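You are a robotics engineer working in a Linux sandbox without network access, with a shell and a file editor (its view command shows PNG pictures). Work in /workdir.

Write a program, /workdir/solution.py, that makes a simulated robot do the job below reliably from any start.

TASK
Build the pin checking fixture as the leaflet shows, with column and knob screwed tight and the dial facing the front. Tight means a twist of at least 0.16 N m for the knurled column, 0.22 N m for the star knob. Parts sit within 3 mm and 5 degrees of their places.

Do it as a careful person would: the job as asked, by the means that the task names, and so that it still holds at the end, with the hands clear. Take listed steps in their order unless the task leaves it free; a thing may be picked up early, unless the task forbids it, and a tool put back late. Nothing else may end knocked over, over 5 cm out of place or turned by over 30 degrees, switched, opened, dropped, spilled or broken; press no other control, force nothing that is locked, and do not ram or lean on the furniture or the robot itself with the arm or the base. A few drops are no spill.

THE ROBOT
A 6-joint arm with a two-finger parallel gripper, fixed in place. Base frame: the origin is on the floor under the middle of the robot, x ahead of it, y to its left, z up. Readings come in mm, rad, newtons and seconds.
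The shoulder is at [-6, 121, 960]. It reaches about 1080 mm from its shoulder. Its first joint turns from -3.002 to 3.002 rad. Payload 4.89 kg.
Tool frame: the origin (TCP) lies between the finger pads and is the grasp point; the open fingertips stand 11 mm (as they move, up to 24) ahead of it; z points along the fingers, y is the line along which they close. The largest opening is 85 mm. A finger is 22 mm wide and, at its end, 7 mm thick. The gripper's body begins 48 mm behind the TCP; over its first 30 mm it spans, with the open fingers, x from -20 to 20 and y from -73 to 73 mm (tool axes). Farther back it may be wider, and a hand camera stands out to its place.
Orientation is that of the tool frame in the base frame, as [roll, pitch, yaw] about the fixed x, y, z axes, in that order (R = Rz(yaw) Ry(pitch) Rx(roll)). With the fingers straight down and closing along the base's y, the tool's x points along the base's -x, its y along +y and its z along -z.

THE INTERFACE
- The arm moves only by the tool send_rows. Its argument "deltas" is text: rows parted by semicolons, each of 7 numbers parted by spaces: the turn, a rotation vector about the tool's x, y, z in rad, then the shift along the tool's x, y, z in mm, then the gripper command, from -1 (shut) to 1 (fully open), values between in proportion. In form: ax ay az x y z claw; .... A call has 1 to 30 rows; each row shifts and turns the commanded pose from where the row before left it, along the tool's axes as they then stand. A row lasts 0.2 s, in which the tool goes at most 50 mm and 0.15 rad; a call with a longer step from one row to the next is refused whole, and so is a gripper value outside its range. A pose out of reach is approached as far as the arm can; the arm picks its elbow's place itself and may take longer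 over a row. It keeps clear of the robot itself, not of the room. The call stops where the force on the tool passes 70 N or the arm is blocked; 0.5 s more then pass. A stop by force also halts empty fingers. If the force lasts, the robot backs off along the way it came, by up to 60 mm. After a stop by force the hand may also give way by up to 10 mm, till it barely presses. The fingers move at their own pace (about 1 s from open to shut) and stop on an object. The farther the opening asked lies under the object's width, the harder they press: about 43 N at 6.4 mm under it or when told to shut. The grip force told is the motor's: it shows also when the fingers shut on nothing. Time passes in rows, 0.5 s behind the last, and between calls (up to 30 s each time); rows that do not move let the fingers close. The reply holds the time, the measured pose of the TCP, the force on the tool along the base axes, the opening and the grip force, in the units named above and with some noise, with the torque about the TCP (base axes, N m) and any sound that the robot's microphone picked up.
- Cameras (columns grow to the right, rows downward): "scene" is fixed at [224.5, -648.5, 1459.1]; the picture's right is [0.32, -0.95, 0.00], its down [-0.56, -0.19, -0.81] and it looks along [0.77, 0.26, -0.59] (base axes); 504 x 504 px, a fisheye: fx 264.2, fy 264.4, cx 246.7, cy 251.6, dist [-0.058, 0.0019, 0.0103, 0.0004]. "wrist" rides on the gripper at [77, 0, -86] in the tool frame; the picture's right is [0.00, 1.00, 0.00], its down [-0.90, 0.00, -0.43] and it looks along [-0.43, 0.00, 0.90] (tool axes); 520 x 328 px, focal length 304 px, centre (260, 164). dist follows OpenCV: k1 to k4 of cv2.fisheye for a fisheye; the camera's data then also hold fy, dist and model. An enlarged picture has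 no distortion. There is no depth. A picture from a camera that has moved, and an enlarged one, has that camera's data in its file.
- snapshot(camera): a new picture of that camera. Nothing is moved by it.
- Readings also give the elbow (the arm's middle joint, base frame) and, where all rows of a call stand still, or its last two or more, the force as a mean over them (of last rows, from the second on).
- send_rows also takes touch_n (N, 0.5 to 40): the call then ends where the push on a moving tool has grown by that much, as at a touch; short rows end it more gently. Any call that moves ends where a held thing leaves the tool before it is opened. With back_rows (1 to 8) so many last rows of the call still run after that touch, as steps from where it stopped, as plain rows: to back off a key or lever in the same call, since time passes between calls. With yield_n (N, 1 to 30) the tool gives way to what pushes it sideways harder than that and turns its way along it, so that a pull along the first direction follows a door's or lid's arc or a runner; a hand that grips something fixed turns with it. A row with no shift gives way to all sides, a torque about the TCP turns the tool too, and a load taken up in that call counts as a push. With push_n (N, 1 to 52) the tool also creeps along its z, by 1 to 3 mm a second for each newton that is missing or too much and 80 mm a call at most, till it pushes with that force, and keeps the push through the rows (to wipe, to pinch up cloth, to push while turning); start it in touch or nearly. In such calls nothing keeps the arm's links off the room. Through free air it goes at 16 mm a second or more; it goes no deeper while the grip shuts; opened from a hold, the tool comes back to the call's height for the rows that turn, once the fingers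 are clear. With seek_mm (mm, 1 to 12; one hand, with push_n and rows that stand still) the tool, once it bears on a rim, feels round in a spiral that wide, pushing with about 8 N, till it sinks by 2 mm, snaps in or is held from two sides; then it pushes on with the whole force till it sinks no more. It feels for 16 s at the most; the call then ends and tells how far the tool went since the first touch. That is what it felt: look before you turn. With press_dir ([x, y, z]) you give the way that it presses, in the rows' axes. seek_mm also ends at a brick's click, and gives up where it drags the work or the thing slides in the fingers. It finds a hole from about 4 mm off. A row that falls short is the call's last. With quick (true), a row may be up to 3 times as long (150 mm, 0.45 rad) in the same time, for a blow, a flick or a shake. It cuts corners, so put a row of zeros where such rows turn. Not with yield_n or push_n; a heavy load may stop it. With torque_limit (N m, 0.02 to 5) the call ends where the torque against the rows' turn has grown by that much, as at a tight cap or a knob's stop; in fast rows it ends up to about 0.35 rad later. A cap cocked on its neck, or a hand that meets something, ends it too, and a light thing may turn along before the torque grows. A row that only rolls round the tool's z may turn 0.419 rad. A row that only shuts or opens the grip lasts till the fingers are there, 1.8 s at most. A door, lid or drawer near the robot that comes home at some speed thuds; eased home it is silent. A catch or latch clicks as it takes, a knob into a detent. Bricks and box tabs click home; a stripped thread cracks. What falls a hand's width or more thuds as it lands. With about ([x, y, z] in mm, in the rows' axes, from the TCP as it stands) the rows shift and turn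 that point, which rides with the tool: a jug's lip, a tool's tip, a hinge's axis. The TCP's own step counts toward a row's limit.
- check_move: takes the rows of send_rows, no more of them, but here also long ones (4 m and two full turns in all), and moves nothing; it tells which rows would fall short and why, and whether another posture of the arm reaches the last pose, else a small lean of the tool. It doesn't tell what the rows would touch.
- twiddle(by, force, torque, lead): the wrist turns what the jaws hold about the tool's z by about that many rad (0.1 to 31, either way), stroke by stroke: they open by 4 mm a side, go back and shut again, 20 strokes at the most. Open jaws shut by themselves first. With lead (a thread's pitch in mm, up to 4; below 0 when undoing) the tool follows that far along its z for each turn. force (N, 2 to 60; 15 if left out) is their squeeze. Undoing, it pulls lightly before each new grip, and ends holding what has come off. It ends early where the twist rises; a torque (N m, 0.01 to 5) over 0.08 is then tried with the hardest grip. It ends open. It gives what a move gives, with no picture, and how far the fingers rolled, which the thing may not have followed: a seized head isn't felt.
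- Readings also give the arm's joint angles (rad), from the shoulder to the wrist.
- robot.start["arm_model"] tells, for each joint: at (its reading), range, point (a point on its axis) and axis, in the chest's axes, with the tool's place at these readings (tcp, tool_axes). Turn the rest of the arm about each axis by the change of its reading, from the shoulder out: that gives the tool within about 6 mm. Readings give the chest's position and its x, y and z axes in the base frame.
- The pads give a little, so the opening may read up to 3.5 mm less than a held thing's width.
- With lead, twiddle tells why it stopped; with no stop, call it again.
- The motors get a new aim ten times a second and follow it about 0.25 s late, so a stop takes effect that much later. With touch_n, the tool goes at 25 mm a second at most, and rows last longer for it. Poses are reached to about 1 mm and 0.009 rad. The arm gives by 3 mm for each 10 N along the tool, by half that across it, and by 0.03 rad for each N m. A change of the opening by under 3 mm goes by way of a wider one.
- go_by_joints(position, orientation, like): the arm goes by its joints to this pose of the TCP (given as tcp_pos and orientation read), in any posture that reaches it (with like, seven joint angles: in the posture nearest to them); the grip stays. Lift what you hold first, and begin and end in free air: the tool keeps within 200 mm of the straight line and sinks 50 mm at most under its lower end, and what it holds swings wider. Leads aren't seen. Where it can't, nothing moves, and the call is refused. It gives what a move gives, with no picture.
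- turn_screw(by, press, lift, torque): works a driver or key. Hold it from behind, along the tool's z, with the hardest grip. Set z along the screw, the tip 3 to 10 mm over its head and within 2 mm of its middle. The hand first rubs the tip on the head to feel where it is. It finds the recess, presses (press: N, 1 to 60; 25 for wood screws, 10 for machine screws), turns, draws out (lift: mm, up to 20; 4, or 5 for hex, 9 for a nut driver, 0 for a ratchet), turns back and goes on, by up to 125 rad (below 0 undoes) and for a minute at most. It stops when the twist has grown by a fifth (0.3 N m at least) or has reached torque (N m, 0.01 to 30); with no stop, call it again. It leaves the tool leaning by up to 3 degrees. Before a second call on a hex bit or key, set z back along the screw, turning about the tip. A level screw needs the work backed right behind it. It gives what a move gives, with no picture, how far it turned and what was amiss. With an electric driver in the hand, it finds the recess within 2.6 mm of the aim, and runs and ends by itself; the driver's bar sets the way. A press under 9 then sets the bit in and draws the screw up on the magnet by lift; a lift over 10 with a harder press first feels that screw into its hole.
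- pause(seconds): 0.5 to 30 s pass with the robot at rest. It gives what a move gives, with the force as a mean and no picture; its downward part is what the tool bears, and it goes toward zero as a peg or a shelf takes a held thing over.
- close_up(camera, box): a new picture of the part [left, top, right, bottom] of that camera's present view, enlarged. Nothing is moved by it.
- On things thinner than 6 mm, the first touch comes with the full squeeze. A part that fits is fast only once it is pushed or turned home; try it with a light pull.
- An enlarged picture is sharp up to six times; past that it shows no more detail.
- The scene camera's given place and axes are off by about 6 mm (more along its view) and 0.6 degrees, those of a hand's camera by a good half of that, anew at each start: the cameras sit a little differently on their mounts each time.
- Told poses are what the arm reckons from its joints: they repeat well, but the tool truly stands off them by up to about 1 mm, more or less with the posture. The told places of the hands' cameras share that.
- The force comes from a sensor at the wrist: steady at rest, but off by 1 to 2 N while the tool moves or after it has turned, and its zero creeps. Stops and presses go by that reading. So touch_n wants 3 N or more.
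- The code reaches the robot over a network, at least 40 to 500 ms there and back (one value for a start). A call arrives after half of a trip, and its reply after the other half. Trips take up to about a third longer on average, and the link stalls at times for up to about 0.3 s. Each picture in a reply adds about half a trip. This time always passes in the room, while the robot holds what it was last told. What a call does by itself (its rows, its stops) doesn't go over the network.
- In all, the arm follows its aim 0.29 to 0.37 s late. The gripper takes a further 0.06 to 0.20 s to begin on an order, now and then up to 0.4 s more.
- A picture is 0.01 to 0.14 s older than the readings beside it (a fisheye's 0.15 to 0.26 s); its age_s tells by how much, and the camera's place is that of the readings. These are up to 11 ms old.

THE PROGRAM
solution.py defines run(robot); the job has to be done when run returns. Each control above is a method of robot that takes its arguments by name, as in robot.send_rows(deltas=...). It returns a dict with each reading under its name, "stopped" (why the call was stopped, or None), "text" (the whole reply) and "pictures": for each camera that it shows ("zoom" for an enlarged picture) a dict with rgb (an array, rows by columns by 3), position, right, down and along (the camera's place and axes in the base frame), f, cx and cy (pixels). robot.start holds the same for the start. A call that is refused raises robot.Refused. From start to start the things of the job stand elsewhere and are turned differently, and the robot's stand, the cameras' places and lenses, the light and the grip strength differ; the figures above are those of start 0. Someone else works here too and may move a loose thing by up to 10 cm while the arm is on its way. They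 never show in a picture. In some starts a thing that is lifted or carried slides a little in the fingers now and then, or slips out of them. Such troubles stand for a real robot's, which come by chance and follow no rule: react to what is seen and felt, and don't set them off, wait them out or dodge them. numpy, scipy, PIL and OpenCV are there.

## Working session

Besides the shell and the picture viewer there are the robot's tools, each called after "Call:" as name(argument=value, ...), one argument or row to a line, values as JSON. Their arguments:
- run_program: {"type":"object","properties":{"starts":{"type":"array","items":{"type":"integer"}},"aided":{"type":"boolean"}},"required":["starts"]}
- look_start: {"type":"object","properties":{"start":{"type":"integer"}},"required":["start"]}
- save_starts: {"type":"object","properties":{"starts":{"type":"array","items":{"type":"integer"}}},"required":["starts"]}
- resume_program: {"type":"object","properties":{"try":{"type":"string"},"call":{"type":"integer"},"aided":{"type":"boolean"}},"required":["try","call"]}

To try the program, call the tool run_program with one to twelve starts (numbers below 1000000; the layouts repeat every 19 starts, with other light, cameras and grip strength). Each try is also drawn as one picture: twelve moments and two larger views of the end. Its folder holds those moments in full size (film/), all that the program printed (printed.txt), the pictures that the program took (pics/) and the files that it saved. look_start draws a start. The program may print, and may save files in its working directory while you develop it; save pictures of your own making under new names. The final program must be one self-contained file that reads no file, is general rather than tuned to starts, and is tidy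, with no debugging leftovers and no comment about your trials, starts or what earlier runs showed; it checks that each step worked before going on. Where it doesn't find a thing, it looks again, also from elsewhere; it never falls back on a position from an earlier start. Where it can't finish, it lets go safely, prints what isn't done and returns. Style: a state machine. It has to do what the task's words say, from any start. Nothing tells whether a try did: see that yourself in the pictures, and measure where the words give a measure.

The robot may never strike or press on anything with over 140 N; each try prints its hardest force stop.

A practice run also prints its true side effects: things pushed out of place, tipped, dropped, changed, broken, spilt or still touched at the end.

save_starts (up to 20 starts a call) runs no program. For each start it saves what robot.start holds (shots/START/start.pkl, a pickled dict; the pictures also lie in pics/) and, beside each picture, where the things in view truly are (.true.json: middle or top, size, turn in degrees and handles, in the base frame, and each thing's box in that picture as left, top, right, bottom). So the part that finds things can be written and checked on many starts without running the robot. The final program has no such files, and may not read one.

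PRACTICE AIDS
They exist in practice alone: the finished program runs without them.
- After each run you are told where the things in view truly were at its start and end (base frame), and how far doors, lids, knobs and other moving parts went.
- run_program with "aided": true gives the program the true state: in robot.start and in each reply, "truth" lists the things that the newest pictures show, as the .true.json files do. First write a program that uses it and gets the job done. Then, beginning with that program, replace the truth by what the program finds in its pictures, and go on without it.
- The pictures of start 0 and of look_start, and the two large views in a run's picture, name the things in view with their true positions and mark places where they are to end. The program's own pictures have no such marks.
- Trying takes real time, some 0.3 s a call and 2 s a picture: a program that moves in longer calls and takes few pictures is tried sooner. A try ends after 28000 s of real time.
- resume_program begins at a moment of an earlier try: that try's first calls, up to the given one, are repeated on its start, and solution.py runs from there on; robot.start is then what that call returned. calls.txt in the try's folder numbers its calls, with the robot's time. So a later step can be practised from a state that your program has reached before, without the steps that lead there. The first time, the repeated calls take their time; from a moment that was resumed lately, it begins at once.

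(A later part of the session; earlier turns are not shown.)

```bash
cd /workdir && cat src/d_world.py
```

```text
# ---------------------------------------------------------------- what lies where

class World:
    """The things on the bench, and how they are found in pictures."""

    def __init__(self):
        def thing(name, kind, seat=None):
            return Thing(name, KINDS[kind], seat)

        self.base, self.block, self.cradle, self.leaflet = (thing(n, n) for n in ('base', 'block', 'cradle', 'leaflet'))
        self.parts = [
            thing('left vee block', 'vee', shift(-17, -38, 18)),
            thing('right vee block', 'vee', shift(17, -38, 18)),
            thing('end stop', 'stop', shift(-32.5, -38, 11.5)),
            thing('reference pin', 'pin', shift(0, -38, 45.3) @ turn(y=QUARTER)),
            thing('knurled column', 'column', shift(0, 20, 24)),
            thing('guide rod', 'rod', shift(0, 52, 8)),
            thing('height sleeve', 'sleeve', shift(0, 20, 54)),
            thing('gauge arm', 'arm', shift(0, 6.8, 74)),
            thing('thick washer', 'washer', shift(0, 20, 88)),
            thing('star knob', 'knob', shift(0, 20, 97)),
            thing('brass bush', 'bush', shift(0, -38, 76)),
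            thing('dial gauge', 'dial', shift(0, -38, 129.3)),
        ]
        self.named = {part.name: part for part in self.parts}
        for name, host, mouth in (('gauge arm', 'guide rod', (0, 0, 85)), ('brass bush', 'gauge arm', (0, -45, 14)),
                                  ('dial gauge', 'brass bush', (0, 0, 22))):
            self.named[name].host, self.named[name].mouth = self.named[host], mouth
        self.things = [self.base, self.block, self.cradle, self.leaflet] + self.parts
        for name, holder, place in (('guide rod', self.block, shift(-80, 0, 6)),
                                    ('reference pin', self.cradle, shift(z=23.4) @ turn(y=QUARTER))):
            self.named[name].carrier, self.named[name].place = holder, place
        self.grid = np.stack(np.meshgrid(np.arange(200, 1200, 5.0), np.arange(-500, 900, 5.0), [BENCH],
                                         indexing='ij'), -1)[:, :, 0]
        self.bare = np.zeros(self.grid.shape[:2], bool)
        self.on_bench, self.clutter = np.ones_like(self.bare), np.zeros_like(self.bare)
        self.border = None
        self.overview = []      # the views of the survey

    def bodies(self, *without):
        return [thing.body for thing in self.things if thing.pose is not None and thing not in without]

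    def sightings(self, views, paint, height=0.0):
        """For each cell of the grid, raised to a height over the bench: how many of the views show a paint there."""
        return sum((view.shows(pixels) & view.read(view.paints[paint], pixels)).astype(np.float32)
                   for view in views for pixels in [view.project(self.grid + height * UP)])

    def map_bench(self, views):
        """Notes where the views show bare bench; the bench's border is drawn round that."""
        self.bare |= self.sightings(views, 'bare') > 0
        solid = cv2.morphologyEx(self.bare.view(np.uint8), cv2.MORPH_OPEN, np.ones((7, 7)))
        _, labels, stats, _ = cv2.connectedComponentsWithStats(solid)
        top = labels == 1 + stats[1:, cv2.CC_STAT_AREA].argmax()
        self.border = cv2.convexHull(self.grid[top][:, :2].astype(np.float32))

    def inside_border(self, point):
        """How far a point lies inside the bench's border."""
        return cv2.pointPolygonTest(self.border, (float(point[0]), float(point[1])), True)

    def gap(self, points, enough, without):
        """The least distance of the points from the known things, or `enough` if it is more than that."""
        low, high = points.min(0), points.max(0)
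        gap = enough
        for shape, pose in self.bodies(*without):
            middle = apply(pose, shape.middle)
            if norm(middle - np.clip(middle, low, high)) < shape.radius + enough:
                gap = min(gap, shape.gap(apply(inverse(pose), points), enough))
        return gap

    def cells(self, points):
        places = np.round((points[..., :2] - self.grid[0, 0, :2]) / 5).astype(int)
        return tuple(np.moveaxis(np.clip(places, 0, np.array(self.bare.shape) - 1), -1, 0))

    def footprints(self, bodies):
        mask = np.zeros(self.bare.shape, np.uint8)
        for shape, pose in bodies:
            cv2.fillConvexPoly(mask, cv2.convexHull(np.c_[self.cells(apply(pose, shape.points))[::-1]].astype(np.int32)), 1)
        return mask

    def mark_clutter(self):
        """Notes the patches of the bench that are neither bare nor beside a known thing."""
        top = np.zeros(self.bare.shape, np.uint8)
        cv2.fillConvexPoly(top, np.c_[self.cells(self.border[:, 0])[::-1]].astype(np.int32), 1)
        self.on_bench = top.view(bool)
        explained = cv2.dilate(self.footprints(self.bodies()), np.ones((5, 5))).view(bool)
        rest = self.on_bench & ~self.bare & ~explained
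        self.clutter = cv2.morphologyEx(rest.view(np.uint8), cv2.MORPH_OPEN, np.ones((4, 4))).view(bool)

    def risk(self, points):
        """A cost for points that hang low over clutter, whose height isn't known."""
        heights = points[self.clutter[self.cells(points)], 2]
        return 6 * max(0.0, 1 - (heights.min() - BENCH) / 130) if len(heights) else 0.0

    def free_spots(self, part):
        """A few roomy places on the bench, within easy reach and not where the part is."""
        free = self.on_bench & ~self.clutter & ~self.footprints(self.bodies()).view(bool)
        room = 5 * cv2.distanceTransform(free.view(np.uint8), cv2.DIST_L2, 5)
        radius = np.hypot(self.grid[..., 0] - SHOULDER[0], self.grid[..., 1])
        score = np.minimum(room, 130) - np.maximum(abs(radius - 570) - 90, 0) / 2
        score[room < part.kind.shape.radius + 15] = -math.inf
        spots = []
        while len(spots) < 3 and score.max() > -math.inf:
            spots.append(self.grid[np.unravel_index(score.argmax(), score.shape)])
            score[np.linalg.norm(self.grid - spots[-1], axis=2) < 70] = -math.inf
        return spots

    def share_hidden(self, thing, eye):
        points = apply(thing.pose, thing.kind.shape.cloud[::9])
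        hidden = np.zeros(len(points), bool)
        for shape, pose in self.bodies(thing):
            hidden |= shape.covers(apply(inverse(pose), points), apply(inverse(pose), eye), 0)
        return hidden.mean()

    def riders(self, thing):
        return [part for part in self.parts if part.carrier is thing]

    def fit(self, thing, views, spread, pose=None):
        """Fits a thing, with all that rides on it, to the views: near a pose, or near where it is thought to be."""
        pose = thing.pose if pose is None else pose
        riders = self.riders(thing)
        finds = [match(thing.kind.shape, start, views, self.bodies(thing, *riders), spread,
                       riders=[(rider.kind.shape, start @ rider.place) for rider in riders])
                 for start in [pose] + [pose @ double for double in thing.kind.doubles]]
        return max(finds, key=lambda found: found.support + 0.02 * (found is finds[0]))

    def heights_along(self, view, pixel, thing):
        """The heights of the flat tops, near a pixel's ray, on which the thing could rest."""
        heights = {BENCH}
        for shape, pose in self.bodies(thing, self.leaflet) if thing.kind.grips else ():
            for top in {round(apply(pose, piece)[:, 2].max()) for piece in shape.groups[0] if shape.radius > 50}:
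                if shape.distance(apply(inverse(pose), [view.at_height(pixel, top + 8)]))[0] < 25:
                    heights.add(top)
        return heights

    def lookalikes(self, thing):
        """The middles of the other things of the same paint."""
        return [other.middle for other in self.things
                if other is not thing and other.pose is not None and other.kind.paint == thing.kind.paint]

    def could_rest(self, thing, pose):
        """Whether the thing would be borne there, without lying inside another."""
        cloud = apply(pose, thing.kind.shape.cloud)
        foot = np.r_[apply(pose, thing.kind.shape.middle)[:2], cloud[:, 2].min()]
        borne = foot[2] < BENCH + 3 and self.inside_border(foot) > -10
        for shape, other in self.bodies(thing, *self.riders(thing)):
            local = inverse(other)
            if (shape.distance(apply(local, cloud)) < -4).mean() > 0.08:
                return False
            borne |= shape.distance(apply(local, [foot]))[0] < 3
        return borne

    def judge(self, thing, pose, views, spread):
        """Fits the thing near a pose; the match's support is lessened where the paint is wrong."""
        found = self.fit(thing, views, spread, pose)
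        if found.support > 0.3:
            found.support *= paint_borne_out(thing.kind, found.pose, views, self.bodies(thing))
        return found

    def traces(self, thing, view, paint, gaps=9):
        """The pixels of a paint that may belong to a thing. On the bench any sharp detail may be steel, with gaps
        of some pixels in it; on the base and the holders, any glint away from the base's edges."""
        mask = view.paints[paint]
        if paint == 'steel':
            mask = (mask | view.detail) & ~view.covered(self.bodies(thing))
            if thing.last_rest is not None:
                mask |= view.glints & ~view.covered(self.bodies(thing, self.base, self.block, self.cradle))
                mask &= ~view.lines(self.base.body)
        if paint in ('steel', 'dark', 'white'):
            mask = mask & ~view.covered(view.hand)
        mask = cv2.morphologyEx(mask.view(np.uint8), cv2.MORPH_OPEN, np.ones((2, 2)))
        return cv2.morphologyEx(mask, cv2.MORPH_CLOSE, np.ones((gaps, gaps) if paint == 'steel' else (3, 3))).view(bool)

    def candidates(self, thing, views, rests):
        """Poses that the thing's paint suggests in the views, the likeliest first."""
        found, taken = [], self.lookalikes(thing)
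        for view in views:
            empty = view.paints['bare'] | view.covered(self.bodies(thing)) & ~view.detail
            for blob in blobs(self.traces(thing, view, thing.kind.paint)):
                pixel = centroid(blob)
                spot = view.at_height(pixel, BENCH + 10)
                if self.inside_border(spot) < -40 or any(
                        norm(view.project(middle) - pixel) < 6 * view.focal / norm(spot - view.eye) for middle in taken):
                    continue
                for rest, height in itertools.product(rests, self.heights_along(view, pixel, thing)):
                    found += guesses(thing.kind, rest, height, view, blob, empty)
        return [pose for _, pose in sorted(found, key=lambda f: -f[0])]

    def doubt(self, thing, pose):
        """How much a find counts less: for each time that it misled, and for being there already in the survey
        if the thing was elsewhere then. It doesn't count at all where a thing like it is known to be."""
        shape = thing.kind.shape
        middle = apply(pose, shape.middle)
        if any(norm(middle - taken) < 10 for taken in self.lookalikes(thing)):
            return 1.0
        doubt = 0.2 * sum(norm(middle - lead) < 8 for lead in thing.false_leads)
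        if thing.last_rest is not None and norm(middle - apply(thing.last_rest, shape.middle)) > shape.radius:
            doubt += np.clip(support([(shape, pose)], self.overview, [])[0] - 0.35, 0, 0.3)
        return doubt

    def search(self, thing, views, rests, *likely):
        """The best match of a thing anywhere in the views: at a likely pose, or resting in one of the given ways."""
        shape, best, tried = thing.kind.shape, Match(None), []
        spread = level(4 + shape.radius / 7, 9)
        known = [pose for pose in (thing.pose, thing.last_rest, *likely) if pose is not None]
        for k, pose in enumerate(known + self.candidates(thing, views, rests)):
            marks = apply(pose, [shape.low, shape.high])
            if any(abs(marks - old).max() < 4 for old in tried):
                continue
            tried.append(marks)
            found = self.judge(thing, pose, views, spread)
            found.support -= self.doubt(thing, found.pose)
            if found.support > best.support and found.seen > 0.35 and (k < len(known) or self.could_rest(thing, found.pose)):
                best = found
            if best.support > 0.9 or len(tried) >= 24:
                break
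        return best

    def discover(self, part, views, centre, reach):
        """The best match of a part within reach of a point, however it lies. Its usual ways to rest go first."""
        best = self.search(part, views, part.kind.rests, self.base.pose @ part.seat)
        if best.support > 0.88:
            return best
        paints = {part.kind.paint, 'steel' if part.kind.painted else part.kind.paint}
        traces = [(view, np.any([self.traces(part, view, paint, round(6 * view.focal / norm(centre - view.eye)) | 1)
                                 for paint in paints], 0)) for view in views]
        space = Space(part.kind.shape, traces, self.bodies(part), centre, reach)
        space.costs[~self.on_bench[self.cells(space.points)]] = space.WORST
        for point in space.leads():
            for pose in space.poses(point):
                found = self.fit(part, views, (3, 3, 3, 0.1, 0.1, 0.1), pose)
                found = self.judge(part, found.pose, views, (1.5, 1.5, 1.5, 0.05, 0.05, 0.05))
                found.support -= self.doubt(part, found.pose) + 0.04
                if found.support > best.support and found.seen > 0.35:
                    best = found
        if part.kind.reversible and best.support and best.pose[2, 2] < 0:
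            best.pose = best.pose @ shift(*part.kind.shape.middle) @ DOWN @ shift(*-part.kind.shape.middle)
        return best

    def find(self, thing, views):
        """Notes the pose of a thing if the views show it standing as usual."""
        found = self.search(thing, views, thing.kind.rests[:1])
        thing.pose = found.pose if found.support > 0.52 else None

    def find_roughly(self, thing):
        """Finds a thing by single views of the survey: for use while these don't agree yet."""
        found = max((self.search(thing, [view], thing.kind.rests[:1]) for view in self.overview),
                    key=lambda f: f.support * f.seen)
        thing.pose = found.pose if found.support * found.seen > 0.3 else None

    def find_leaflet(self):
        """Finds the leaflet by its leaning front, which faces the robot: white, with bare bench before its foot."""
        views, (foot, _, ridge) = self.overview, self.leaflet.kind.shape.points[:3]
        ends = [foot - [0, 12, 0], *(foot + np.outer(np.linspace(0.1, 0.8, 8) ** 2, ridge - foot))]
        layers = [self.sightings(views, 'white', z) - 3 * self.sightings(views, 'bare', z) for _, _, z in ends]
        layers[0] *= -1
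        best, pose = -math.inf, None
        for angle in np.arange(-135, -44, 2) * DEGREE:
            score = 0
            for end, layer in zip(ends, layers):
                line = apply(turn(z=angle), np.linspace(end, end * [-1, 1, 1], 85))
                kernel = np.zeros((101, 101), np.float32)
                kernel[tuple(np.round(line[:, :2] / 5 + 50).astype(int).T)] = 1
                score += cv2.filter2D(layer, -1, kernel / kernel.sum(), borderType=cv2.BORDER_CONSTANT)
            if score.max() > best:
                best, pose = score.max(), shift(*self.grid[np.unravel_index(score.argmax(), score.shape)]) @ turn(z=angle)
        found = self.fit(self.leaflet, views, level(20, 3), pose)
        self.leaflet.pose = found.pose if found.support > 0.3 else None

    def find_all(self):
        self.find_leaflet()
        for thing in sorted(self.things, key=lambda t: (t.kind.paint == 'steel', -t.kind.shape.radius)):
            if thing.place is None and thing is not self.leaflet:
                self.find(thing, self.overview)
        self.mark_clutter()

    def refresh(self, views, wanted):
        """Follows up the things that have been moved, and looks for those that are missing."""
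        for thing in self.things:
            if thing.carrier is not None or thing is self.leaflet:
                continue
            if thing.pose is not None:
                showing = [view for view in views if view.shows(view.project(thing.middle), 20)]
                found = self.judge(thing, thing.pose, showing, level(4, 5))
                if thing is wanted and found.support > 0.55:
                    thing.pose = found.pose
                if found.support > 0.55 or found.seen < 0.5:
                    continue
                if thing is wanted or any(view.paints['bare'][view.silhouette(thing.kind.shape.pieces, thing.pose)].mean() > 0.4
                                          for view in showing):
                    thing.lose()
            if thing.pose is None:
                self.find(thing, views)

    def neighbours(self, part):
        """The (gap, part) pairs of the other loose parts within a hand's room of a part, the nearest first."""
        cloud = apply(part.pose, part.kind.shape.cloud)
        gaps = [(other.kind.shape.gap(apply(inverse(other.pose), cloud), 40), other) for other in self.parts
                if other is not part and other.carrier is None and other.pose is not None]
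        return sorted((pair for pair in gaps if pair[0] < 40), key=lambda pair: pair[0])

    def play(self, part):
        """The level shift by which the part's host stands off its own seat, where the two meet."""
        if not part.host:
            return np.zeros(3)
        return (apply(part.host.pose, part.mouth) - apply(self.base.pose @ part.host.seat, part.mouth)) * [1, 1, 0]

    def engaged(self, part):
        """Whether the part is on or in its place, though not necessarily home."""
        offset = part.pose[:3, 3] - (self.base.pose @ part.seat)[:3, 3]
        return norm(offset[:2]) < 5 and offset[2] < max(part.kind.entry - 4, 2)

    def misfit(self, part, pose):
        """How far a pose is from the part's seat: in mm beside and above it, and in degrees."""
        kind, seat = part.kind, self.base.pose @ part.seat
        offset = inverse(seat) @ pose
        angle = math.acos(min(1.0, abs(offset[2, 2]) if kind is KINDS['pin'] else offset[2, 2]))
        if kind.sides in (1, 2):
            angle = math.hypot(angle, wrap(heading(offset) * kind.sides) / kind.sides)
        way = np.subtract(*(apply(p, kind.mark or kind.shape.middle) for p in (pose, seat)))
        return norm(way[:2]), abs(way[2]), angle / DEGREE

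    def sits_well(self, part, pose):
        beside, above, degrees = self.misfit(part, pose)
        return beside < part.kind.tolerance and above < 2.8 and degrees < 4.5

    def measure(self, part, views):
        """Fits a part that was left in the fixture; where it was left, or stuck higher up."""
        best = Match(part.pose)
        for height in range(0, int(part.kind.entry) + 4, 6):
            found = self.fit(part, views, (2.5, 2.5, 3.5, 0.04, 0.04, 0.15), shift(z=height) @ part.pose)
            if not height or found.support > best.support + 0.1 and found.seen > 0.35:
                best = found
            if best.support > 0.7:
                break
        return best
```

```bash
cd /workdir && cat src/e_arm.py src/f_plan.py
```

```text
# ---------------------------------------------------------------- the arm

SHOULDER = np.array([60.0, 0.0, 960.0])
UPPER_ARM, FOREARM, WRIST_OFFSET, WRIST_LINK, HAND_LENGTH = 425.0, 392.0, 134.0, 100.0, 242.0
OPEN = 85
LEAST_TURN = 0.009


def bearing_of(point):
    return math.atan2(point[1] - SHOULDER[1], point[0] - SHOULDER[0])


class Trouble(Exception):
    """A step didn't go as planned."""


class Posture:
    """How the arm stands, with its elbow up, for a pose of the tool."""

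    def __init__(self, pose):
        self.pose = pose
        pointing = pose[:3, 2]
        self.wrist = pose[:3, 3] - HAND_LENGTH * pointing
        x, y, _ = self.wrist - SHOULDER
        self.swing = math.atan2(y, x) - math.asin(min(1.0, WRIST_OFFSET / math.hypot(x, y)))
        self.outward = np.array([math.cos(self.swing), math.sin(self.swing), 0])
        self.sideways = np.array([-math.sin(self.swing), math.cos(self.swing), 0])
        along_link = self.sideways @ pose[:3, :2]
        self.roll = math.atan2(along_link[0], along_link[1])
        link = pose[:3, :2] @ [-math.cos(self.roll), math.sin(self.roll)]
        self.knuckle = self.wrist - WRIST_LINK * link
        out, up = (self.knuckle - SHOULDER) @ self.outward, self.knuckle[2] - SHOULDER[2]
        self.span = max(math.hypot(out, up), 1.0)
        cosine = (UPPER_ARM ** 2 + self.span ** 2 - FOREARM ** 2) / (2 * UPPER_ARM * self.span)
        self.shoulder_angle = math.atan2(out, up) - math.acos(np.clip(cosine, -1, 1))

    @property
    def slack(self):
        """About how many mm the tool is inside what the arm reaches without coming near the robot's body."""
        farthest_back = np.interp(self.swing, [0.1, 0.25], [-0.62, -0.3])
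        return min(806 - self.span, self.span - 153, (self.shoulder_angle - farthest_back) * 300)

    @property
    def reachable(self):
        return self.slack > 0 and abs(self.roll) < 2.98

    @property
    def links(self):
        """Centres of balls, 60 mm in radius, that hold the wrist and the forearm."""
        elbow = SHOULDER + UPPER_ARM * (math.sin(self.shoulder_angle) * self.outward + math.cos(self.shoulder_angle) * UP)
        forearm = np.linspace(self.knuckle - WRIST_OFFSET * self.sideways, elbow, 6)
        return np.vstack([self.wrist, self.wrist + 50 * self.pose[:3, 2], self.knuckle, forearm])

    @property
    def polar(self):
        """The TCP's bearing, radius and height, the tool's lean outward and sideways, and its roll."""
        x, y, _ = self.pose[:3, 3] - SHOULDER
        bearing = math.atan2(y, x)
        lean = (turn(z=-bearing) @ self.pose)[:2, 2]
        return np.array([bearing, math.hypot(x, y), self.pose[2, 3], *lean, self.roll])

    @classmethod
    def at(cls, polar):
        bearing, radius, height, outward, sideways, roll = polar
        lean = math.hypot(outward, sideways)
        tip = np.array([sideways, -outward]) * math.asin(lean) / max(lean, 1e-9)
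        pose = shift(*SHOULDER[:2]) @ turn(z=bearing) @ shift(radius, 0, height) @ turn(*tip) @ DOWN
        return cls(pose @ turn(z=roll - cls(pose).roll))


def steps_between(start, end, length, angle=0.13):
    """Poses along the straight way from start to end, at most a length and an angle apart."""
    way, vector = end[:3, 3] - start[:3, 3], turn_vector(inverse(start) @ end)
    count = max(1, math.ceil(norm(way) / length), math.ceil(norm(vector) / angle))
    return [shift(*way * k / count) @ start @ turn(*vector * k / count) for k in range(1, count + 1)]


class Arm:
    """The robot's controls, by poses in the base frame, and its newest readings."""

    def __init__(self, robot):
        self.robot = robot
        self.opening = OPEN
        self.note(robot.start)

    def note(self, reply):
        self.reply = reply
        self.pose = shift(*reply['tcp_pos'])
        self.pose[:3, :3] = Rotation.from_euler('xyz', reply['orientation']).as_matrix()
        self.width = reply['width']
        return reply

    @property
    def height(self):
        return self.pose[2, 3]

    @property
    def twist(self):
        """The torque against a turn of the tool about its z."""
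        return -float(self.pose[:3, 2] @ self.reply['wrist_torque'])

    def follow(self, poses, rests=1, **options):
        """Goes through the poses, a row for each, and returns why it was stopped, if it was.
        The robot rounds each row's numbers, so the next row makes up for that."""
        aim, rows = self.pose, []
        for pose in poses + poses[-1:] * rests:
            step = inverse(aim) @ pose
            vector, way = turn_vector(step).round(3), step[:3, 3].round(1)
            aim = aim @ shift(*way) @ turn(*vector)
            rows.append(' '.join(f'{value:.3f}' for value in (*vector, *way, 2 * self.opening / OPEN - 1)))
        for first in range(0, len(rows), 30):
            if self.note(self.robot.send_rows(deltas=';'.join(rows[first:first + 30]), **options))['stopped']:
                break
        return self.reply['stopped']

    def glide(self, goal, pace=20, tip=(0, 0, 0), **options):
        """Goes straight to a pose, at `pace` mm a row. The arm moves in whole mm and in whole least turns along
        the base's axes; of such moves, that one is taken which brings the tool's point `tip` nearest its place."""
        vector = np.round(turn_vector(goal @ inverse(self.pose)) / LEAST_TURN) * LEAST_TURN
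        turned = shift(*self.pose[:3, 3]) @ turn(*vector) @ shift(*-self.pose[:3, 3]) @ self.pose
        end = shift(*np.round(apply(goal, tip) - apply(turned, tip))) @ turned
        return self.follow(steps_between(self.pose, end, pace), **options)

    def move_by(self, way, pace, **options):
        return self.glide(shift(*way) @ self.pose, pace, **options)

    def miss(self, goal):
        """How far the tool is from a pose, in mm, with each degree counted as one more."""
        return norm(goal[:3, 3] - self.pose[:3, 3]) + norm(turn_vector(inverse(goal) @ self.pose)) / DEGREE

    def set_opening(self, opening, rests=0):
        self.opening = float(np.clip(opening, 0, OPEN))
        self.follow([self.pose], rests)


# ---------------------------------------------------------------- planning

CRUISE = BENCH + 175    # on longer ways, the hand and its load stay above this


@dataclass
class Plan:
    """How a part is to be held and where it is to go."""
    hold: np.ndarray        # the tool's pose in the part's frame
    width: float
    opening: float          # of the fingers on the way in
    goal: np.ndarray        # the part's pose there: in the base's frame if it is to be fitted
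    fitting: bool


@functools.lru_cache(maxsize=None)
def hand_cloud(width):
    return np.vstack([shape.cloud for shape in hand(width)])


@functools.lru_cache(maxsize=None)
def holds(kind):
    """All poses of the tool in a part's frame at which the pads bear on it; with the width and a cost of each."""
    found = []
    for rank, grip in enumerate(kind.grips):
        patch, reach = np.insert(grip.patch, 1, 0, axis=1), finger_reach(grip.width)
        usual = None
        for lean, slide, less in itertools.product(all_round(24), (0, -4, 4, -8, 8), (0, -3, 1.5, 3, 5, 7.5, 11, 16, 22)):
            tool = turn(y=lean) @ shift(slide, 0, grip.depth - less - reach)
            x, _, z = apply(inverse(tool), patch).T
            bearing = np.clip((reach - z - 1.5) / 3, 0, 1) @ ((abs(x) < 10) & (z > reach - 34))
            usual = usual or bearing
            if bearing >= 0.2 * usual:
                cost = 2 * rank + 10 * max(0.0, 1 - bearing / usual) + abs(slide) / 4 + abs(less) / 6
                found += [(frame @ tool, grip.width, cost) for frame in grip.frames]
    return [np.array(column) for column in zip(*found)]


def lean_of(tools):
    return np.arccos(np.clip(-tools[..., 2, 2], -1, 1))


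def leaning_costs(tools, widths, most):
    """The cost of each pose's lean; infinite beyond `most` degrees, and where a fingertip would meet the bench."""
    x, y, z, height = tools[:, 2].T
    lowest = height + z * finger_reach(widths) - abs(x) * 11 - abs(y) * (widths / 2 + 7.5)
    return np.where((lean_of(tools) > most * DEGREE) | (lowest < BENCH + 0.9), math.inf, 6 * lean_of(tools))


def backed_off(tool, shape, pose):
    """The pose of the tool, drawn back along its z, at which the fingertips are well clear of a body."""
    nearest = apply(inverse(tool) @ pose, shape.points)[:, 2].min()
    return tool @ shift(z=min(-70.0, nearest - 55))


class Planner:
    """Chooses holds, places, viewpoints and ways that keep clear of all things on the bench."""

    def __init__(self, world, camera):
        self.world, self.camera = world, camera

    def crowding(self, tool, opening, without=(), load=None, least=0.5, wanted=6.0):
        """A cost that grows as the hand nears anything; infinite where it would touch, or can't get there."""
        posture = Posture(tool)
        if not posture.reachable:
            return math.inf
        cloud = apply(tool, hand_cloud(round(opening)))
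        if cloud[:, 2].min() < BENCH + 0.9 or posture.links[:, 2].min() < BENCH + 110:
            return math.inf
        if load:
            cloud = np.vstack([cloud, apply(tool @ load.place, load.kind.shape.cloud)])
            without = (*without, load)
        gap = min(self.world.gap(cloud, wanted, without), self.world.gap(posture.links, 60 + wanted, without) - 60)
        if gap < least:
            return math.inf
        return 10 * (1 - gap / wanted) ** 2 + self.world.risk(cloud) + 3 * max(0.0, 1 - posture.slack / 25)

    def way_in(self, part, pose, tool, width, openings, least, wanted):
        """The cost of bringing the hand round a part at a pose (or away from it), and the best opening for that."""
        shape = part.kind.shape
        cost = self.crowding(tool, width, [part], None, least, wanted)
        if cost == math.inf or shape.gap(apply(inverse(pose) @ tool, hand_cloud(round(width + 3))), 1) < 0.4:
            return math.inf, None
        back = backed_off(tool, shape, pose)
        choices = []
        for opening in openings:
            way = [tool, tool @ shift(z=-15), tool @ shift(z=-35), back]
            worst = max(self.crowding(pose, opening, [part], None, least, wanted) for pose in way)
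            choices.append((worst + len(choices), opening))
            if choices[-1][0] < len(choices):
                break
        worst, opening = min(choices)
        return max(cost, worst), opening

    def plan(self, part, goals, lean, least):
        """The best way to bring a part to one of the (cost, pose) goals, with the hand leaning there by at most
        `lean` degrees: hold, width, opening and goal. `least` is the room that the hand needs where it picks."""
        tools, widths, costs = holds(part.kind)
        priors = costs + leaning_costs(part.pose @ tools, widths, 62) + np.array(
            [cost + 2 * leaning_costs(pose @ tools, widths, lean) for cost, pose in goals])
        picks, places, best, lowest = {}, {}, None, math.inf
        order = np.argsort(priors, axis=None)[:np.isfinite(priors).sum()]
        for g, k in zip(*np.unravel_index(order, priors.shape)):
            if priors[g, k] >= lowest - 0.5 or len(picks) + len(places) > 5000:
                break
            if k not in picks:
                openings = [min(OPEN, widths[k] + more) for more in (16, 8)]
                picks[k] = self.way_in(part, part.pose, part.pose @ tools[k], widths[k], openings, least, 5)
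            if priors[g, k] + picks[k][0] >= lowest:
                continue
            goal = goals[g][1]
            key = (goal @ tools[k] * [100, 100, 100, 2]).round().astype(int).tobytes()
            if key not in places:
                places[key] = self.way_in(part, goal, goal @ tools[k], widths[k], [widths[k] + 7], 0.5, 2.5)[0]
                if not Posture(shift(z=part.kind.entry + 25) @ goal @ tools[k]).reachable:
                    places[key] = math.inf
            rolls = sum(max(0.0, abs(Posture(pose @ tools[k]).roll) - 1.5) for pose in (part.pose, goal))
            total = priors[g, k] + picks[k][0] + places[key] + rolls
            if total < lowest:
                best, lowest = (tools[k], widths[k], picks[k][1], goal), total
        return best

    def seats(self, part):
        """The (cost, pose) goals at which a part may be fitted. The dial can be turned once it is in."""
        seat = self.world.base.pose @ part.seat
        if part.kind is KINDS['dial']:
            return [(bool(angle) * 8 + abs(angle), seat @ turn(z=angle)) for angle in all_round(24)]
        twins = [shift(z=part.kind.drop) @ seat @ turn(z=angle) for angle in all_round(part.kind.sides or 24)]
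        if part.kind is KINDS['pin']:
            return [(0, twin @ shift(z=0.4) @ flip) for twin in twins for flip in (np.eye(4), DOWN)]
        return [(0, twin) for twin in twins]

    def plan_fitting(self, part):
        found = self.plan(part, self.seats(part), part.kind.lean, 2.0)
        return found and Plan(*found[:3], inverse(self.world.base.pose) @ found[3], True)

    def free_places(self, part):
        """For each way in which a part can rest, the usual one first: its (cost, pose) goals on free spots."""
        spots = self.world.free_spots(part)
        kind = part.kind
        for rest in [kind.rests[0], *(resting(kind.shape, slant) for slant in kind.slants), *kind.rests[1:]] if spots else ():
            middle = apply(rest, kind.shape.middle) * [1, 1, 0]
            yield [(k / 2, shift(*spot) @ turn(z=angle) @ shift(*-middle) @ rest)
                   for k, spot in enumerate(spots) for angle in all_round(8)]

    def plan_moving(self, part):
        for goals in self.free_places(part):
            found = self.plan(part, goals, 77, 0.5)
            if found:
                return Plan(*found, False)
        return None

    def plan_putting_away(self, part, width):
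        """A plan that sets the held part down on a free spot: as it can rest, or else as it hangs."""
        hold, spins = inverse(part.place), [turn(z=angle) for angle in all_round(1 if part.kind.sides else 24)]
        for goals in self.free_places(part):
            choices = [(cost + 12 * lean_of(pose @ spin @ hold), pose @ spin) for cost, pose in goals for spin in spins]
            for _, goal in sorted(choices, key=lambda choice: choice[0])[:48]:
                if lean_of(goal @ hold) < 70 * DEGREE and self.crowding(shift(z=3) @ goal @ hold, width + 7, [part]) < math.inf:
                    return Plan(hold, width, width + 7, goal, False)
        for spot in self.world.free_spots(part):
            goal = shift(*spot + 8 * UP) @ resting(part.kind.shape, shift(*-part.middle) @ part.pose)
            return Plan(hold, width, width + 7, goal, False)
        return None

    def vantage(self, thing, point, distance, azimuth, opening, load=None):
        """A pose of the tool from which the camera sees a point from a distance, if it can along an azimuth."""
        aim = apply(self.camera.mount, [0, 0, distance])
        options = sorted((2 * abs(offset) + abs(tilt) / 10, offset, tilt)
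                         for offset in all_round(12) for tilt in (0, 12, -12, 24, 36))
        best, lowest = None, math.inf
        for cost, offset, tilt in options:
            if cost >= lowest:
                break
            tool = shift(*point) @ turn(z=azimuth + offset) @ turn(y=-tilt * DEGREE) @ DOWN @ shift(*-aim)
            cost += self.crowding(tool, opening, load=load, least=10, wanted=25)
            if cost < lowest and thing and thing.pose is not None:
                cost += 6 * self.world.share_hidden(thing, (tool @ self.camera.mount)[:3, 3])
            if cost < lowest:
                best, lowest = tool, cost
        if best is None:
            raise Trouble('there is no place to look from')
        return best

    def route(self, start, goal, opening, load):
        """Poses that lead from start to goal, over the top of everything unless the way is short."""
        a, b = Posture(start).polar, Posture(goal).polar
        hang = 30 if load is None else max(30, np.linalg.norm(apply(load.place, load.kind.shape.points), axis=1).max())
        short = norm(start[:3, 3] - goal[:3, 3]) < 130 or min(a[2], b[2]) > CRUISE + hang
        ways = [[a, b]] if short else []
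        for more, radius in ((0, 1200), (0, 680), (70, 680), (140, 560)):
            tops = [np.r_[p[:2], max(p[2], CRUISE + hang + more), p[3:]] for p in (a, b)]
            inner = [np.r_[p[0], min(p[1], radius), p[2:]] for p in tops]
            ways.append([a, tops[0], inner[0], inner[1], tops[1], b])
        best, lowest = None, math.inf
        for way in ways:
            poses = self.along(way)
            cost = sum(min(50.0, self.crowding(pose, opening, load=load, wanted=15)) for pose in poses[:-1])
            if cost < lowest:
                best, lowest = poses, cost
            if cost < 8:
                break
        return [pose for pair in zip([start] + best[:-1], best[:-1] + [goal]) for pose in steps_between(*pair, 46, 0.145)]

    @staticmethod
    def within_reach(polar):
        """The pose at polar coordinates, drawn in or out to where the arm reaches."""
        polar = polar.copy()
        posture = Posture.at(polar)
        while posture.slack < 5 and abs(polar[1] - 560) > 8:
            polar[1] += 8 * np.sign(560 - polar[1])
            posture = Posture.at(polar)
        return posture.pose

    def along(self, way):
        """Poses between the polar corners of a way."""
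        poses = []
        for a, b in zip(way, way[1:]):
            bearing, radius, height, outward, sideways, roll = b - a
            length = norm([bearing * max(a[1], b[1]), radius, height])
            count = math.ceil(max(length / 40, norm([abs(roll) + abs(bearing), 1.4 * outward, 1.4 * sideways]) / 0.135))
            poses += [self.within_reach(polar) for polar in np.linspace(a, b, count + 1)[1:]]
        return poses or [Posture.at(way[-1]).pose]
```

```bash
cd /workdir && cat src/g_job.py
```

```text
# ---------------------------------------------------------------- the job

STATIONS = [(450, -10, -10), (450, 420, -10), (570, 420, 5), (720, 420, 14), (720, -10, 14), (570, -10, 5)]
TILES = [[0, 0, 325, 205], [195, 0, 520, 205]]
LOOKOUTS = [(x, y, BENCH) for x, side in ((400, 1), (650, -1), (900, 1)) for y in (-220, 150, 520)[::side]]
PROBES = [np.array([x, y, 0]) for x in range(-2, 3) for y in range(-2, 3) if abs(x * y) < 4]
PITCH = 1.25
LOBE = 60 * DEGREE
PATIENCE = 16    # how often a state may be entered for the same part


class Job:
    """The state machine. Each state is a method that returns the next one, or raises Trouble."""

    def __init__(self, robot):
        self.robot = robot
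        self.arm = Arm(robot)
        self.camera = Camera(robot.start['pictures']['wrist'], self.arm.pose)
        self.world = World()
        self.planner = Planner(self.world, self.camera)
        self.part = self.plan = None
        self.calibrated = False
        self.shaken = False     # whether something has fallen since the fixture was last inspected
        self.amiss = set()      # parts that sit badly in the fixture and can't be gripped there
        self.visits = collections.Counter()

    def run(self):
        state = self.survey
        while state:
            self.visits[state.__name__, self.part] += 1
            if self.visits[state.__name__, self.part] > PATIENCE:
                state = self.finish
            try:
                state = state()
            except (Trouble, self.robot.Refused) as trouble:
                print(f'{self.part.name if self.part else "bench"}, {state.__name__}: {trouble}')
                state = None if state == self.finish else self.recover

    # ---- moving and looking

    def travel(self, goal):
        stopped = self.arm.follow(self.planner.route(self.arm.pose, goal, self.arm.opening, self.load))
        if stopped or self.arm.miss(goal) > 12:
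            raise Trouble(f'the arm did not get there ({stopped or "it fell short"})')

    def picture(self, box=None):
        if box is None:
            picture = self.robot.snapshot(camera='wrist')['pictures']['wrist']
        else:
            picture = self.robot.close_up(camera='wrist', box=box)['pictures']['zoom']
        return View(self.camera, picture, self.arm.pose, self.arm.width)

    def close_up(self, *things):
        points = np.vstack([apply(thing.pose, thing.kind.shape.points) for thing in things])
        return self.picture(self.camera.box_round(points, self.arm.pose))

    def face(self, thing, distance, azimuth, point=None):
        point = thing.middle if point is None else point
        self.travel(self.planner.vantage(thing, point, distance, azimuth, self.arm.opening, self.load))

    def sight_base(self, views, spread, weight=1.0):
        base = self.world.base
        found = self.world.fit(base, views, spread)
        self.trace('base', found)
        if found.support < 0.5:
            base.lose()
            raise Trouble('the base is not where it was')
        base.pose = blend(base.pose, found.pose, weight)

    def check_fit(self, *parts):
        """Measures from two sides how parts sit in the fixture. One that sits amiss counts as loose again."""
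        world, wide, close = self.world, [], []
        azimuth = heading(self.arm.pose @ DOWN)
        for offset in (0, math.copysign(QUARTER, Posture(self.arm.pose).roll)):
            self.face(parts[-1], 200, azimuth + offset)
            wide.append(self.close_up(*parts, world.base))
            close.append(self.close_up(*parts))
        self.sight_base(wide, level(1.5, 1, 1))
        for part in parts:
            found = world.measure(part, wide + close)
            beside, above, degrees = world.misfit(part, found.pose)
            self.trace('verify', found, part, 'misfit %.1f mm %.1f up %.1f deg' % (beside, above, degrees))
            if found.support < 0.45 and found.seen > 0.25:
                print(f'{part.name}: it is not seen in its place')
                part.lose()
            elif world.sits_well(part, found.pose):
                part.put(found.pose, world.base)
            else:
                print(f'{part.name}: it sits {math.hypot(beside, above):.1f} mm and {degrees:.1f} degrees off its place')
                part.put(found.pose)

    # ---- the part in the hand

    @property
    def load(self):
        return self.part if self.part and self.part.carrier is self.arm else None

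    @property
    def holding(self):
        return self.arm.width > self.plan.width - 5

    @property
    def pads(self):
        """The frame between the pads, in the tool's."""
        return shift(z=finger_reach(self.plan.width) - 8)

    def fit_load(self, view, along, across, degrees):
        """Fits the held part, letting it lie somewhat farther along the fingers, across them, or turned."""
        spread = (across, 0.7, along, 0.008, degrees * DEGREE, 0.01)
        return match(*self.part.body, [view], self.world.bodies(self.part), spread, self.arm.pose @ self.pads)

    def check_hold(self):
        if not self.holding:
            raise Trouble('it has slipped out of the fingers')

    def sight_load(self):
        """Follows the held part up if it has slid in the fingers; returns whether it is seen there."""
        self.check_hold()
        view = self.close_up(self.part)
        still = self.fit_load(view, 0.3, 0.7, 0.5)
        self.trace('load', still)
        slid = max((self.fit_load(view, along, 0.3, degrees) for along, degrees in ((5, 3), (14, 15), (4, 30))),
                   key=lambda found: found.support)
        self.trace('load', slid)
        if slid.support > max(still.support + 0.1, 0.45):
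            self.part.pose = slid.pose
        return max(still.support, slid.support) > 0.45

    def target(self):
        """The pose of the tool at which the held part is at its goal."""
        goal = self.plan.goal
        if self.plan.fitting:
            goal = shift(*self.world.play(self.part)) @ self.world.base.pose @ goal
        return goal @ inverse(self.part.place)

    def height_to_go(self):
        return self.arm.height - self.target()[2, 3]

    def hover(self, height):
        """Brings the lower end of the held part to a height straight above its goal."""
        target, points = self.target(), apply(self.part.place, self.part.kind.shape.points)
        heights = apply(target, points)[:, 2]
        tip = points[heights < heights.min() + 0.5].mean(0)
        for _ in range(2):
            self.arm.glide(shift(z=height) @ target, 4, tip)
        self.trace('hover', target)

    def insert(self, enough):
        """Lowers the held part to within `enough` of its seat; where it catches, it is tried a little to each side.
        If it gets no lower than a slide in the fingers explains, but is hemmed in, it has arrived too."""
        arm = self.arm
        self.hover(min(self.part.kind.entry + 3, self.height_to_go() + 1))
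        lowest, spots, tries = math.inf, [], 0
        for force in [5] * 22 + [8] * 10:
            arm.move_by((0, 0, -self.height_to_go() - 3), 0.8, touch_n=force)
            self.trace('touch', self.target())
            self.check_hold()
            height, tries = self.height_to_go(), tries + 1
            if height < lowest - 1.5 or not spots:
                lowest, spots, tries = height, self.spots_to_try(height < self.part.kind.entry - 4), 0
            if height < enough or tries in (3, 7) and height < enough + 8 and self.is_hemmed_in():
                return
            spot = spots.pop(0)
            arm.move_by((0, 0, max(spot[2] - arm.height, 1)), 3)
            arm.move_by((spot - arm.pose[:3, 3]) * [1, 1, 0], 3)
        raise Trouble('it does not go in')

    def is_hemmed_in(self):
        """Whether the held part meets something to both sides along the fingers' closing line."""
        arm, start = self.arm, self.arm.pose
        arm.move_by(UP, 3)
        met = all(arm.glide(shift(z=1) @ start @ shift(y=side), 0.8, touch_n=5) for side in (4, -4))
        arm.glide(start, 1)
        self.trace('hemmed in', met)
        return met

    def spots_to_try(self, engaged):
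        """Places for the TCP just above and beside where it is: first toward the seat, the way it is pushed,
        and along the pads, where the hold is least well known."""
        arm = self.arm
        lead = np.array(arm.reply['wrist_force']) / 6 if engaged else self.target()[:3, 3] - arm.pose[:3, 3]
        lead = np.clip(lead, -1, 1) * [1, 1, 0]
        probes = [probe for probe in PROBES if 0 < norm(probe) < (1.5 if engaged else 3)]
        probes.sort(key=lambda probe: norm(probe - lead) + 0.5 * abs((probe - lead) @ arm.pose[:3, 1]))
        return [arm.pose[:3, 3] + probe + 2 * UP for probe in probes]

    def let_go(self):
        arm, part = self.arm, self.part
        part.put(part.pose)
        arm.set_opening(max(self.plan.width + 7, arm.width), 2)
        clear = backed_off(arm.pose, part.kind.shape, part.pose)
        arm.glide(arm.pose @ shift(z=-12), 4)
        arm.glide(clear, 15)
        arm.set_opening(OPEN)

    # ---- states

    def survey(self):
        """Looks over the whole bench."""
        self.arm.set_opening(OPEN)
        views, aside = [], 35 * ((self.visits['survey', None] - 1) % 3)
        for x, y, tilt in STATIONS:
            self.travel(shift(x + aside / 2, y - aside, BENCH + 370) @ turn(y=-tilt * DEGREE) @ DOWN)
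            views += [self.picture(tile) for tile in TILES]
        self.camera.learn_tint(views)
        self.world.map_bench(views)
        self.world.overview = views
        return self.calibrate

    def calibrate(self):
        """Learns from views of the base how the camera sits; then finds all else in the survey's pictures."""
        world, base = self.world, self.world.base
        world.find_roughly(base)
        if base.pose is None:
            raise Trouble('the base is not seen')
        world.find_leaflet()
        views = []
        for height, rolls in ((215, (-2.1, 0, 2.1)), (135, (2.1, 0, -2.1))):
            for roll in rolls:
                over = shift(*base.middle[:2], BENCH + height) @ DOWN
                self.travel(self.planner.within_reach(np.r_[Posture(over).polar[:5], roll]))
                views.append(self.close_up(base))
        fit = calibrate(self.camera, base, views)
        self.trace('calibration', fit)
        if fit < 0.7:
            self.camera.correction = np.eye(4)
            raise Trouble('the views of the base do not agree')
        self.calibrated = True
        world.map_bench(views)
        world.find_all()
        return self.choose

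    def choose(self):
        """Takes up the leaflet's next part."""
        world = self.world
        left = [part for part in world.parts if part.carrier is not world.base]
        self.part = left[0] if left else self.part
        if world.base.pose is None or self.part.pose is None:
            return self.hunt
        if self.shaken or not left:
            return self.inspect
        return self.prepare if self.part.examined or world.engaged(self.part) else self.locate

    def hunt(self):
        """Looks for the base or the part, whichever is missing: from three sides round where it was,
        then all over the bench."""
        world, best = self.world, Match(None)
        thing = world.base if world.base.pose is None else self.part.carrier or self.part
        turned = self.visits['hunt', self.part] - 1
        turned = 0.4 * (turned % 4) * (-1) ** turned
        looks = [(point, [turned]) for point in LOOKOUTS]
        if thing.last_seen is not None:
            looks.insert(0, ((*thing.last_seen[:2], BENCH + 20), [turned - 1.6, turned, turned + 1.6]))
        for point, angles in looks:
            views = []
            for angle in angles:
                self.face(None, 330, bearing_of(point) + angle, point)
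                views.append(self.picture())
            world.refresh(views, thing)
            if thing.pose is None and thing is self.part and world.base.pose is not None:
                best = max(best, world.discover(thing, views, np.array(point), 230), key=lambda found: found.support)
                self.trace('lead', round(best.support, 2), best.pose is not None and best.pose[:3, 3])
            if thing.pose is not None or best.support > 0.7:
                break
        if thing.pose is None and best.support > 0.45:
            thing.pose = best.pose
        if thing.pose is None:
            if thing is self.part.carrier and thing is not world.base:
                self.part.carrier = self.part.place = None
            raise Trouble(f'the {thing.name} is not found')
        return self.examine if thing is self.part and world.base.pose is not None else self.choose

    def examine(self):
        """Finds out from three sides, close up, how the part lies."""
        world, part, views = self.world, self.part, []
        point, reach = part.middle, part.kind.shape.radius + 22
        for angle in (-2.1, 0, 2.1):
            self.face(part, 175 + reach, bearing_of(point) + angle)
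            views.append(self.picture(self.camera.box_round(point + box(reach, reach, -reach, reach), self.arm.pose)))
        found = world.discover(part, views, point, reach)
        self.trace('examine', round(found.support, 2), found.pose)
        if found.support < 0.58:
            part.dismiss()
            raise Trouble('it is not where it was seen')
        part.put(found.pose, world.base if world.sits_well(part, found.pose) and not part.kind.torque else None)
        part.examined = True
        return self.choose

    def locate(self):
        """Sees where the part is now, and what is round it."""
        part = self.part
        self.face(part, 330, bearing_of(part.middle))
        self.world.refresh([self.picture()], part.carrier or part)
        return self.prepare if part.pose is not None and self.world.base.pose is not None else self.choose

    def prepare(self):
        """Plans to fit the part; or first to move it to a better place, or to move a part that is in its way."""
        world, part, planner = self.world, self.part, self.planner
        near = world.neighbours(part)
        in_the_way = [other for gap, other in near if gap < 3 and other.middle[2] > part.middle[2] + 5
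                      and apply(other.pose, other.kind.shape.points)[:, 2].min() > BENCH + 5]
        self.plan = None if in_the_way else planner.plan_fitting(part) or planner.plan_moving(part)
        for other in in_the_way or [other for _, other in near]:
            if not self.plan:
                self.part, self.plan = other, planner.plan_moving(other)
        if self.plan:
            return self.aim
        self.part = part
        if not part.examined:
            return self.examine
        if world.engaged(part):
            part.put(part.pose, world.base)
            self.amiss.add(part)
        else:
            part.dismiss()
        raise Trouble('there is no way to grip it')

    def aim(self):
        """Measures the part closely from two sides, ending over it."""
        part, shape = self.part, self.part.kind.shape
        over = backed_off(part.pose @ self.plan.hold, shape, part.pose)
        self.face(part, 190 + shape.radius, heading(over @ DOWN) + math.copysign(QUARTER, Posture(over).roll))
        views = [self.close_up(part)]
        self.travel(over)
        views.append(self.close_up(part))
        found = self.world.fit(part, views, level(4, 10, 1.5))
        self.trace('aim', found)
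        clear = min(support([(shape, found.pose)], [view], self.world.bodies(part))[0] for view in views) > 0.45
        if not part.examined and not (clear and found.support > 0.7):
            return self.examine
        if not clear:
            part.dismiss()
            raise Trouble('it is not where it was seen')
        as_planned = norm(turn_vector(inverse(part.pose) @ found.pose)) < 15 * DEGREE
        part.pose = found.pose
        return self.grip if as_planned else self.prepare

    def grip(self):
        arm, part, plan = self.arm, self.part, self.plan
        tool = part.pose @ plan.hold
        arm.set_opening(plan.opening, 2)
        arm.glide(backed_off(tool, part.kind.shape, part.pose) @ shift(z=25))
        stopped = arm.glide(tool, 3, touch_n=7)
        if arm.miss(tool) > 4:
            raise Trouble(f'the hand met something on the way in ({stopped})')
        arm.set_opening(0, 2)
        self.trace('grip', tool)
        if not plan.width - 5 < arm.width < plan.width + 2.5:
            raise Trouble(f'the fingers shut to {arm.width:.0f} mm, not to {plan.width:.0f} mm')
        offset = inverse(arm.pose @ self.pads) @ tool @ self.pads
        squared = shift(offset[0, 3], 0, offset[2, 3]) @ turn(y=turn_vector(offset)[1])
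        part.put(arm.pose @ self.pads @ squared @ inverse(plan.hold @ self.pads), arm)
        found = self.fit_load(self.close_up(part), 0.3, 3, 0.5)
        self.trace('load', found)
        if found.support < 0.45:
            raise Trouble('it is not seen as it should lie in the fingers')
        seen = shift(x=(inverse(arm.pose) @ found.pose - part.place)[0, 3]) @ part.place
        part.place = blend(part.place, seen, 0.5)
        return self.lift

    def lift(self):
        """Lifts the part clear; or, if it is in its place already and only sits amiss, goes on to set it right."""
        arm, part, plan = self.arm, self.part, self.plan
        engaged = self.world.engaged(part)
        if engaged and plan.fitting:
            return self.screw if part.kind.torque else self.seat
        arm.move_by((0, 0, 26 + engaged * part.kind.entry), 4)
        self.check_hold()
        return self.carry if plan.fitting else self.set_down

    def carry(self):
        """Brings the part over its seat, checking on the way where the base is and how the part is held."""
        entry = self.part.kind.entry
        lowest = apply(self.world.base.pose @ self.plan.goal, self.part.kind.shape.points)[:, 2].min()
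        high = shift(z=max(entry + 30, BENCH + 135 - lowest)) @ self.target()
        self.travel(self.planner.within_reach(Posture(high).polar))
        self.sight_base([self.picture()], level(4, 2, 0.3), 0.2)
        self.arm.glide(shift(z=entry + 16) @ self.target(), 10)
        if not self.sight_load():
            raise Trouble('it is not seen as it should lie in the fingers')
        self.sight_base([self.picture()], level(1.2, 0.6, 0.3), 0.5)
        return self.screw if self.part.kind.torque else self.seat

    def seat(self):
        """Sets the part into its seat; once more if it has only given way in the fingers."""
        self.insert(3)
        if self.height_to_go() < 3 and self.sight_load() and self.height_to_go() > 3.5:
            return self.seat
        return self.release

    def screw(self):
        """Sets the part on its thread and runs it down till the twist begins to rise."""
        arm, part = self.arm, self.part
        if self.load and self.height_to_go() > part.kind.entry - 3:
            self.insert(part.kind.entry - 3)
        part.put(self.world.base.pose @ self.plan.goal)
        for _ in range(4):
            stopped = arm.note(self.robot.twiddle(by=31, lead=PITCH, force=20, torque=0.07))['stopped']
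            self.trace('twiddle', self.world.base.pose @ self.plan.goal @ self.plan.hold)
            if stopped:
                break
        arm.opening = arm.width
        return self.tighten

    def tighten(self):
        """Turns the part on in small steps, reading the twist at rest after each. The column gets more than
        the knob, so that it stands when the knob is tightened."""
        arm, (asked, aim) = self.arm, self.part.kind.torque
        arm.glide(arm.pose @ turn(z=-round(Posture(arm.pose).roll / LOBE) * LOBE))
        slack, twists, twist = arm.twist, [0.0, 0.0], 0.0
        arm.set_opening(0, 2)
        while twist < aim and len(twists) < 32:
            arm.follow([arm.pose @ turn(z=3 * LEAST_TURN * row) for row in (1, 2)], 2)
            twists.append(arm.twist - slack)
            twist = max(twist, np.mean(twists[-3:]))
            self.trace('twist', round(twists[-1], 2))
        return self.release if twist > asked + 0.04 else self.screw

    def release(self):
        world, part = self.world, self.part
        self.let_go()
        part.put(shift(*world.play(part) - part.kind.drop * UP) @ world.base.pose @ self.plan.goal, world.base)
        return self.verify

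    def set_down(self):
        arm = self.arm
        self.travel(shift(z=60) @ self.target())
        self.sight_load()
        arm.glide(shift(z=8) @ self.target(), 4, touch_n=7)
        arm.move_by((0, 0, -self.height_to_go() - 12), 0.8, touch_n=4)
        self.trace('set down', self.target())
        self.part.put(self.plan.goal if self.holding else self.part.pose)
        self.let_go()
        return self.choose

    def verify(self):
        """Checks that the part sits in its seat; after the knob, also that the arm hasn't turned with it."""
        self.check_fit(*[self.world.named['gauge arm']] * (self.part.kind is KINDS['knob']), self.part)
        return self.choose

    def inspect(self):
        """Checks from three sides that the fitted parts, as far as they show, have stayed where they were."""
        world, views = self.world, []
        for angle in (-1.9, 0, 1.9):
            self.face(None, 260, bearing_of(world.base.middle) + angle, world.base.middle + 45 * UP)
            views.append(self.close_up(world.base, *world.riders(world.base)))
        self.sight_base(views, level(3, 2, 1))
        for part in world.riders(world.base):
            unmoved = match(*part.body, views, world.bodies(part), (0.7, 0.7, 0.7, 0.01, 0.01, 0.01))
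            self.trace('inspect', unmoved, part)
            if unmoved.support < 0.6 and unmoved.seen > 0.35 and part not in self.amiss:
                self.check_fit(part)
        self.shaken = False
        return self.finish if len(world.riders(world.base)) == len(world.parts) else self.choose

    def recover(self):
        """Gets the hand free and empty, so that the step can be begun anew."""
        arm, part = self.arm, self.part
        if self.load and not self.holding:
            part.lose()
            self.shaken = True
        if self.load:
            arm.move_by((0, 0, max(BENCH + 190 - arm.height, 0)), 4, touch_n=20)
            self.plan = self.planner.plan_putting_away(part, self.plan.width) or self.plan
            return self.finish if self.plan.fitting else self.set_down
        arm.set_opening(max(arm.opening, arm.width + 7), 2)
        if arm.height < BENCH + 190:
            arm.glide(arm.pose @ shift(z=-60), 5, touch_n=20)
        arm.set_opening(OPEN)
        return self.choose if self.calibrated else self.survey

    def finish(self):
        """Leaves the hand empty and clear, and tells what is left undone."""
        arm, world = self.arm, self.world
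        left = [part.name for part in world.parts if part.carrier is not world.base or part in self.amiss]
        print('Not done: ' + ', '.join(left) if left else 'The fixture is built.')
        if self.load and self.holding:
            for spot in world.free_spots(self.part)[:1]:
                self.travel(shift(*(spot - arm.pose[:3, 3]) * [1, 1, 0]) @ arm.pose)
            arm.move_by((0, 0, BENCH - arm.height), 2, touch_n=5)
            self.let_go()
        self.travel(self.planner.within_reach(Posture(shift(z=max(BENCH + 300 - arm.height, 0)) @ arm.pose).polar))
        return None


def run(robot):
    Job(robot).run()
```

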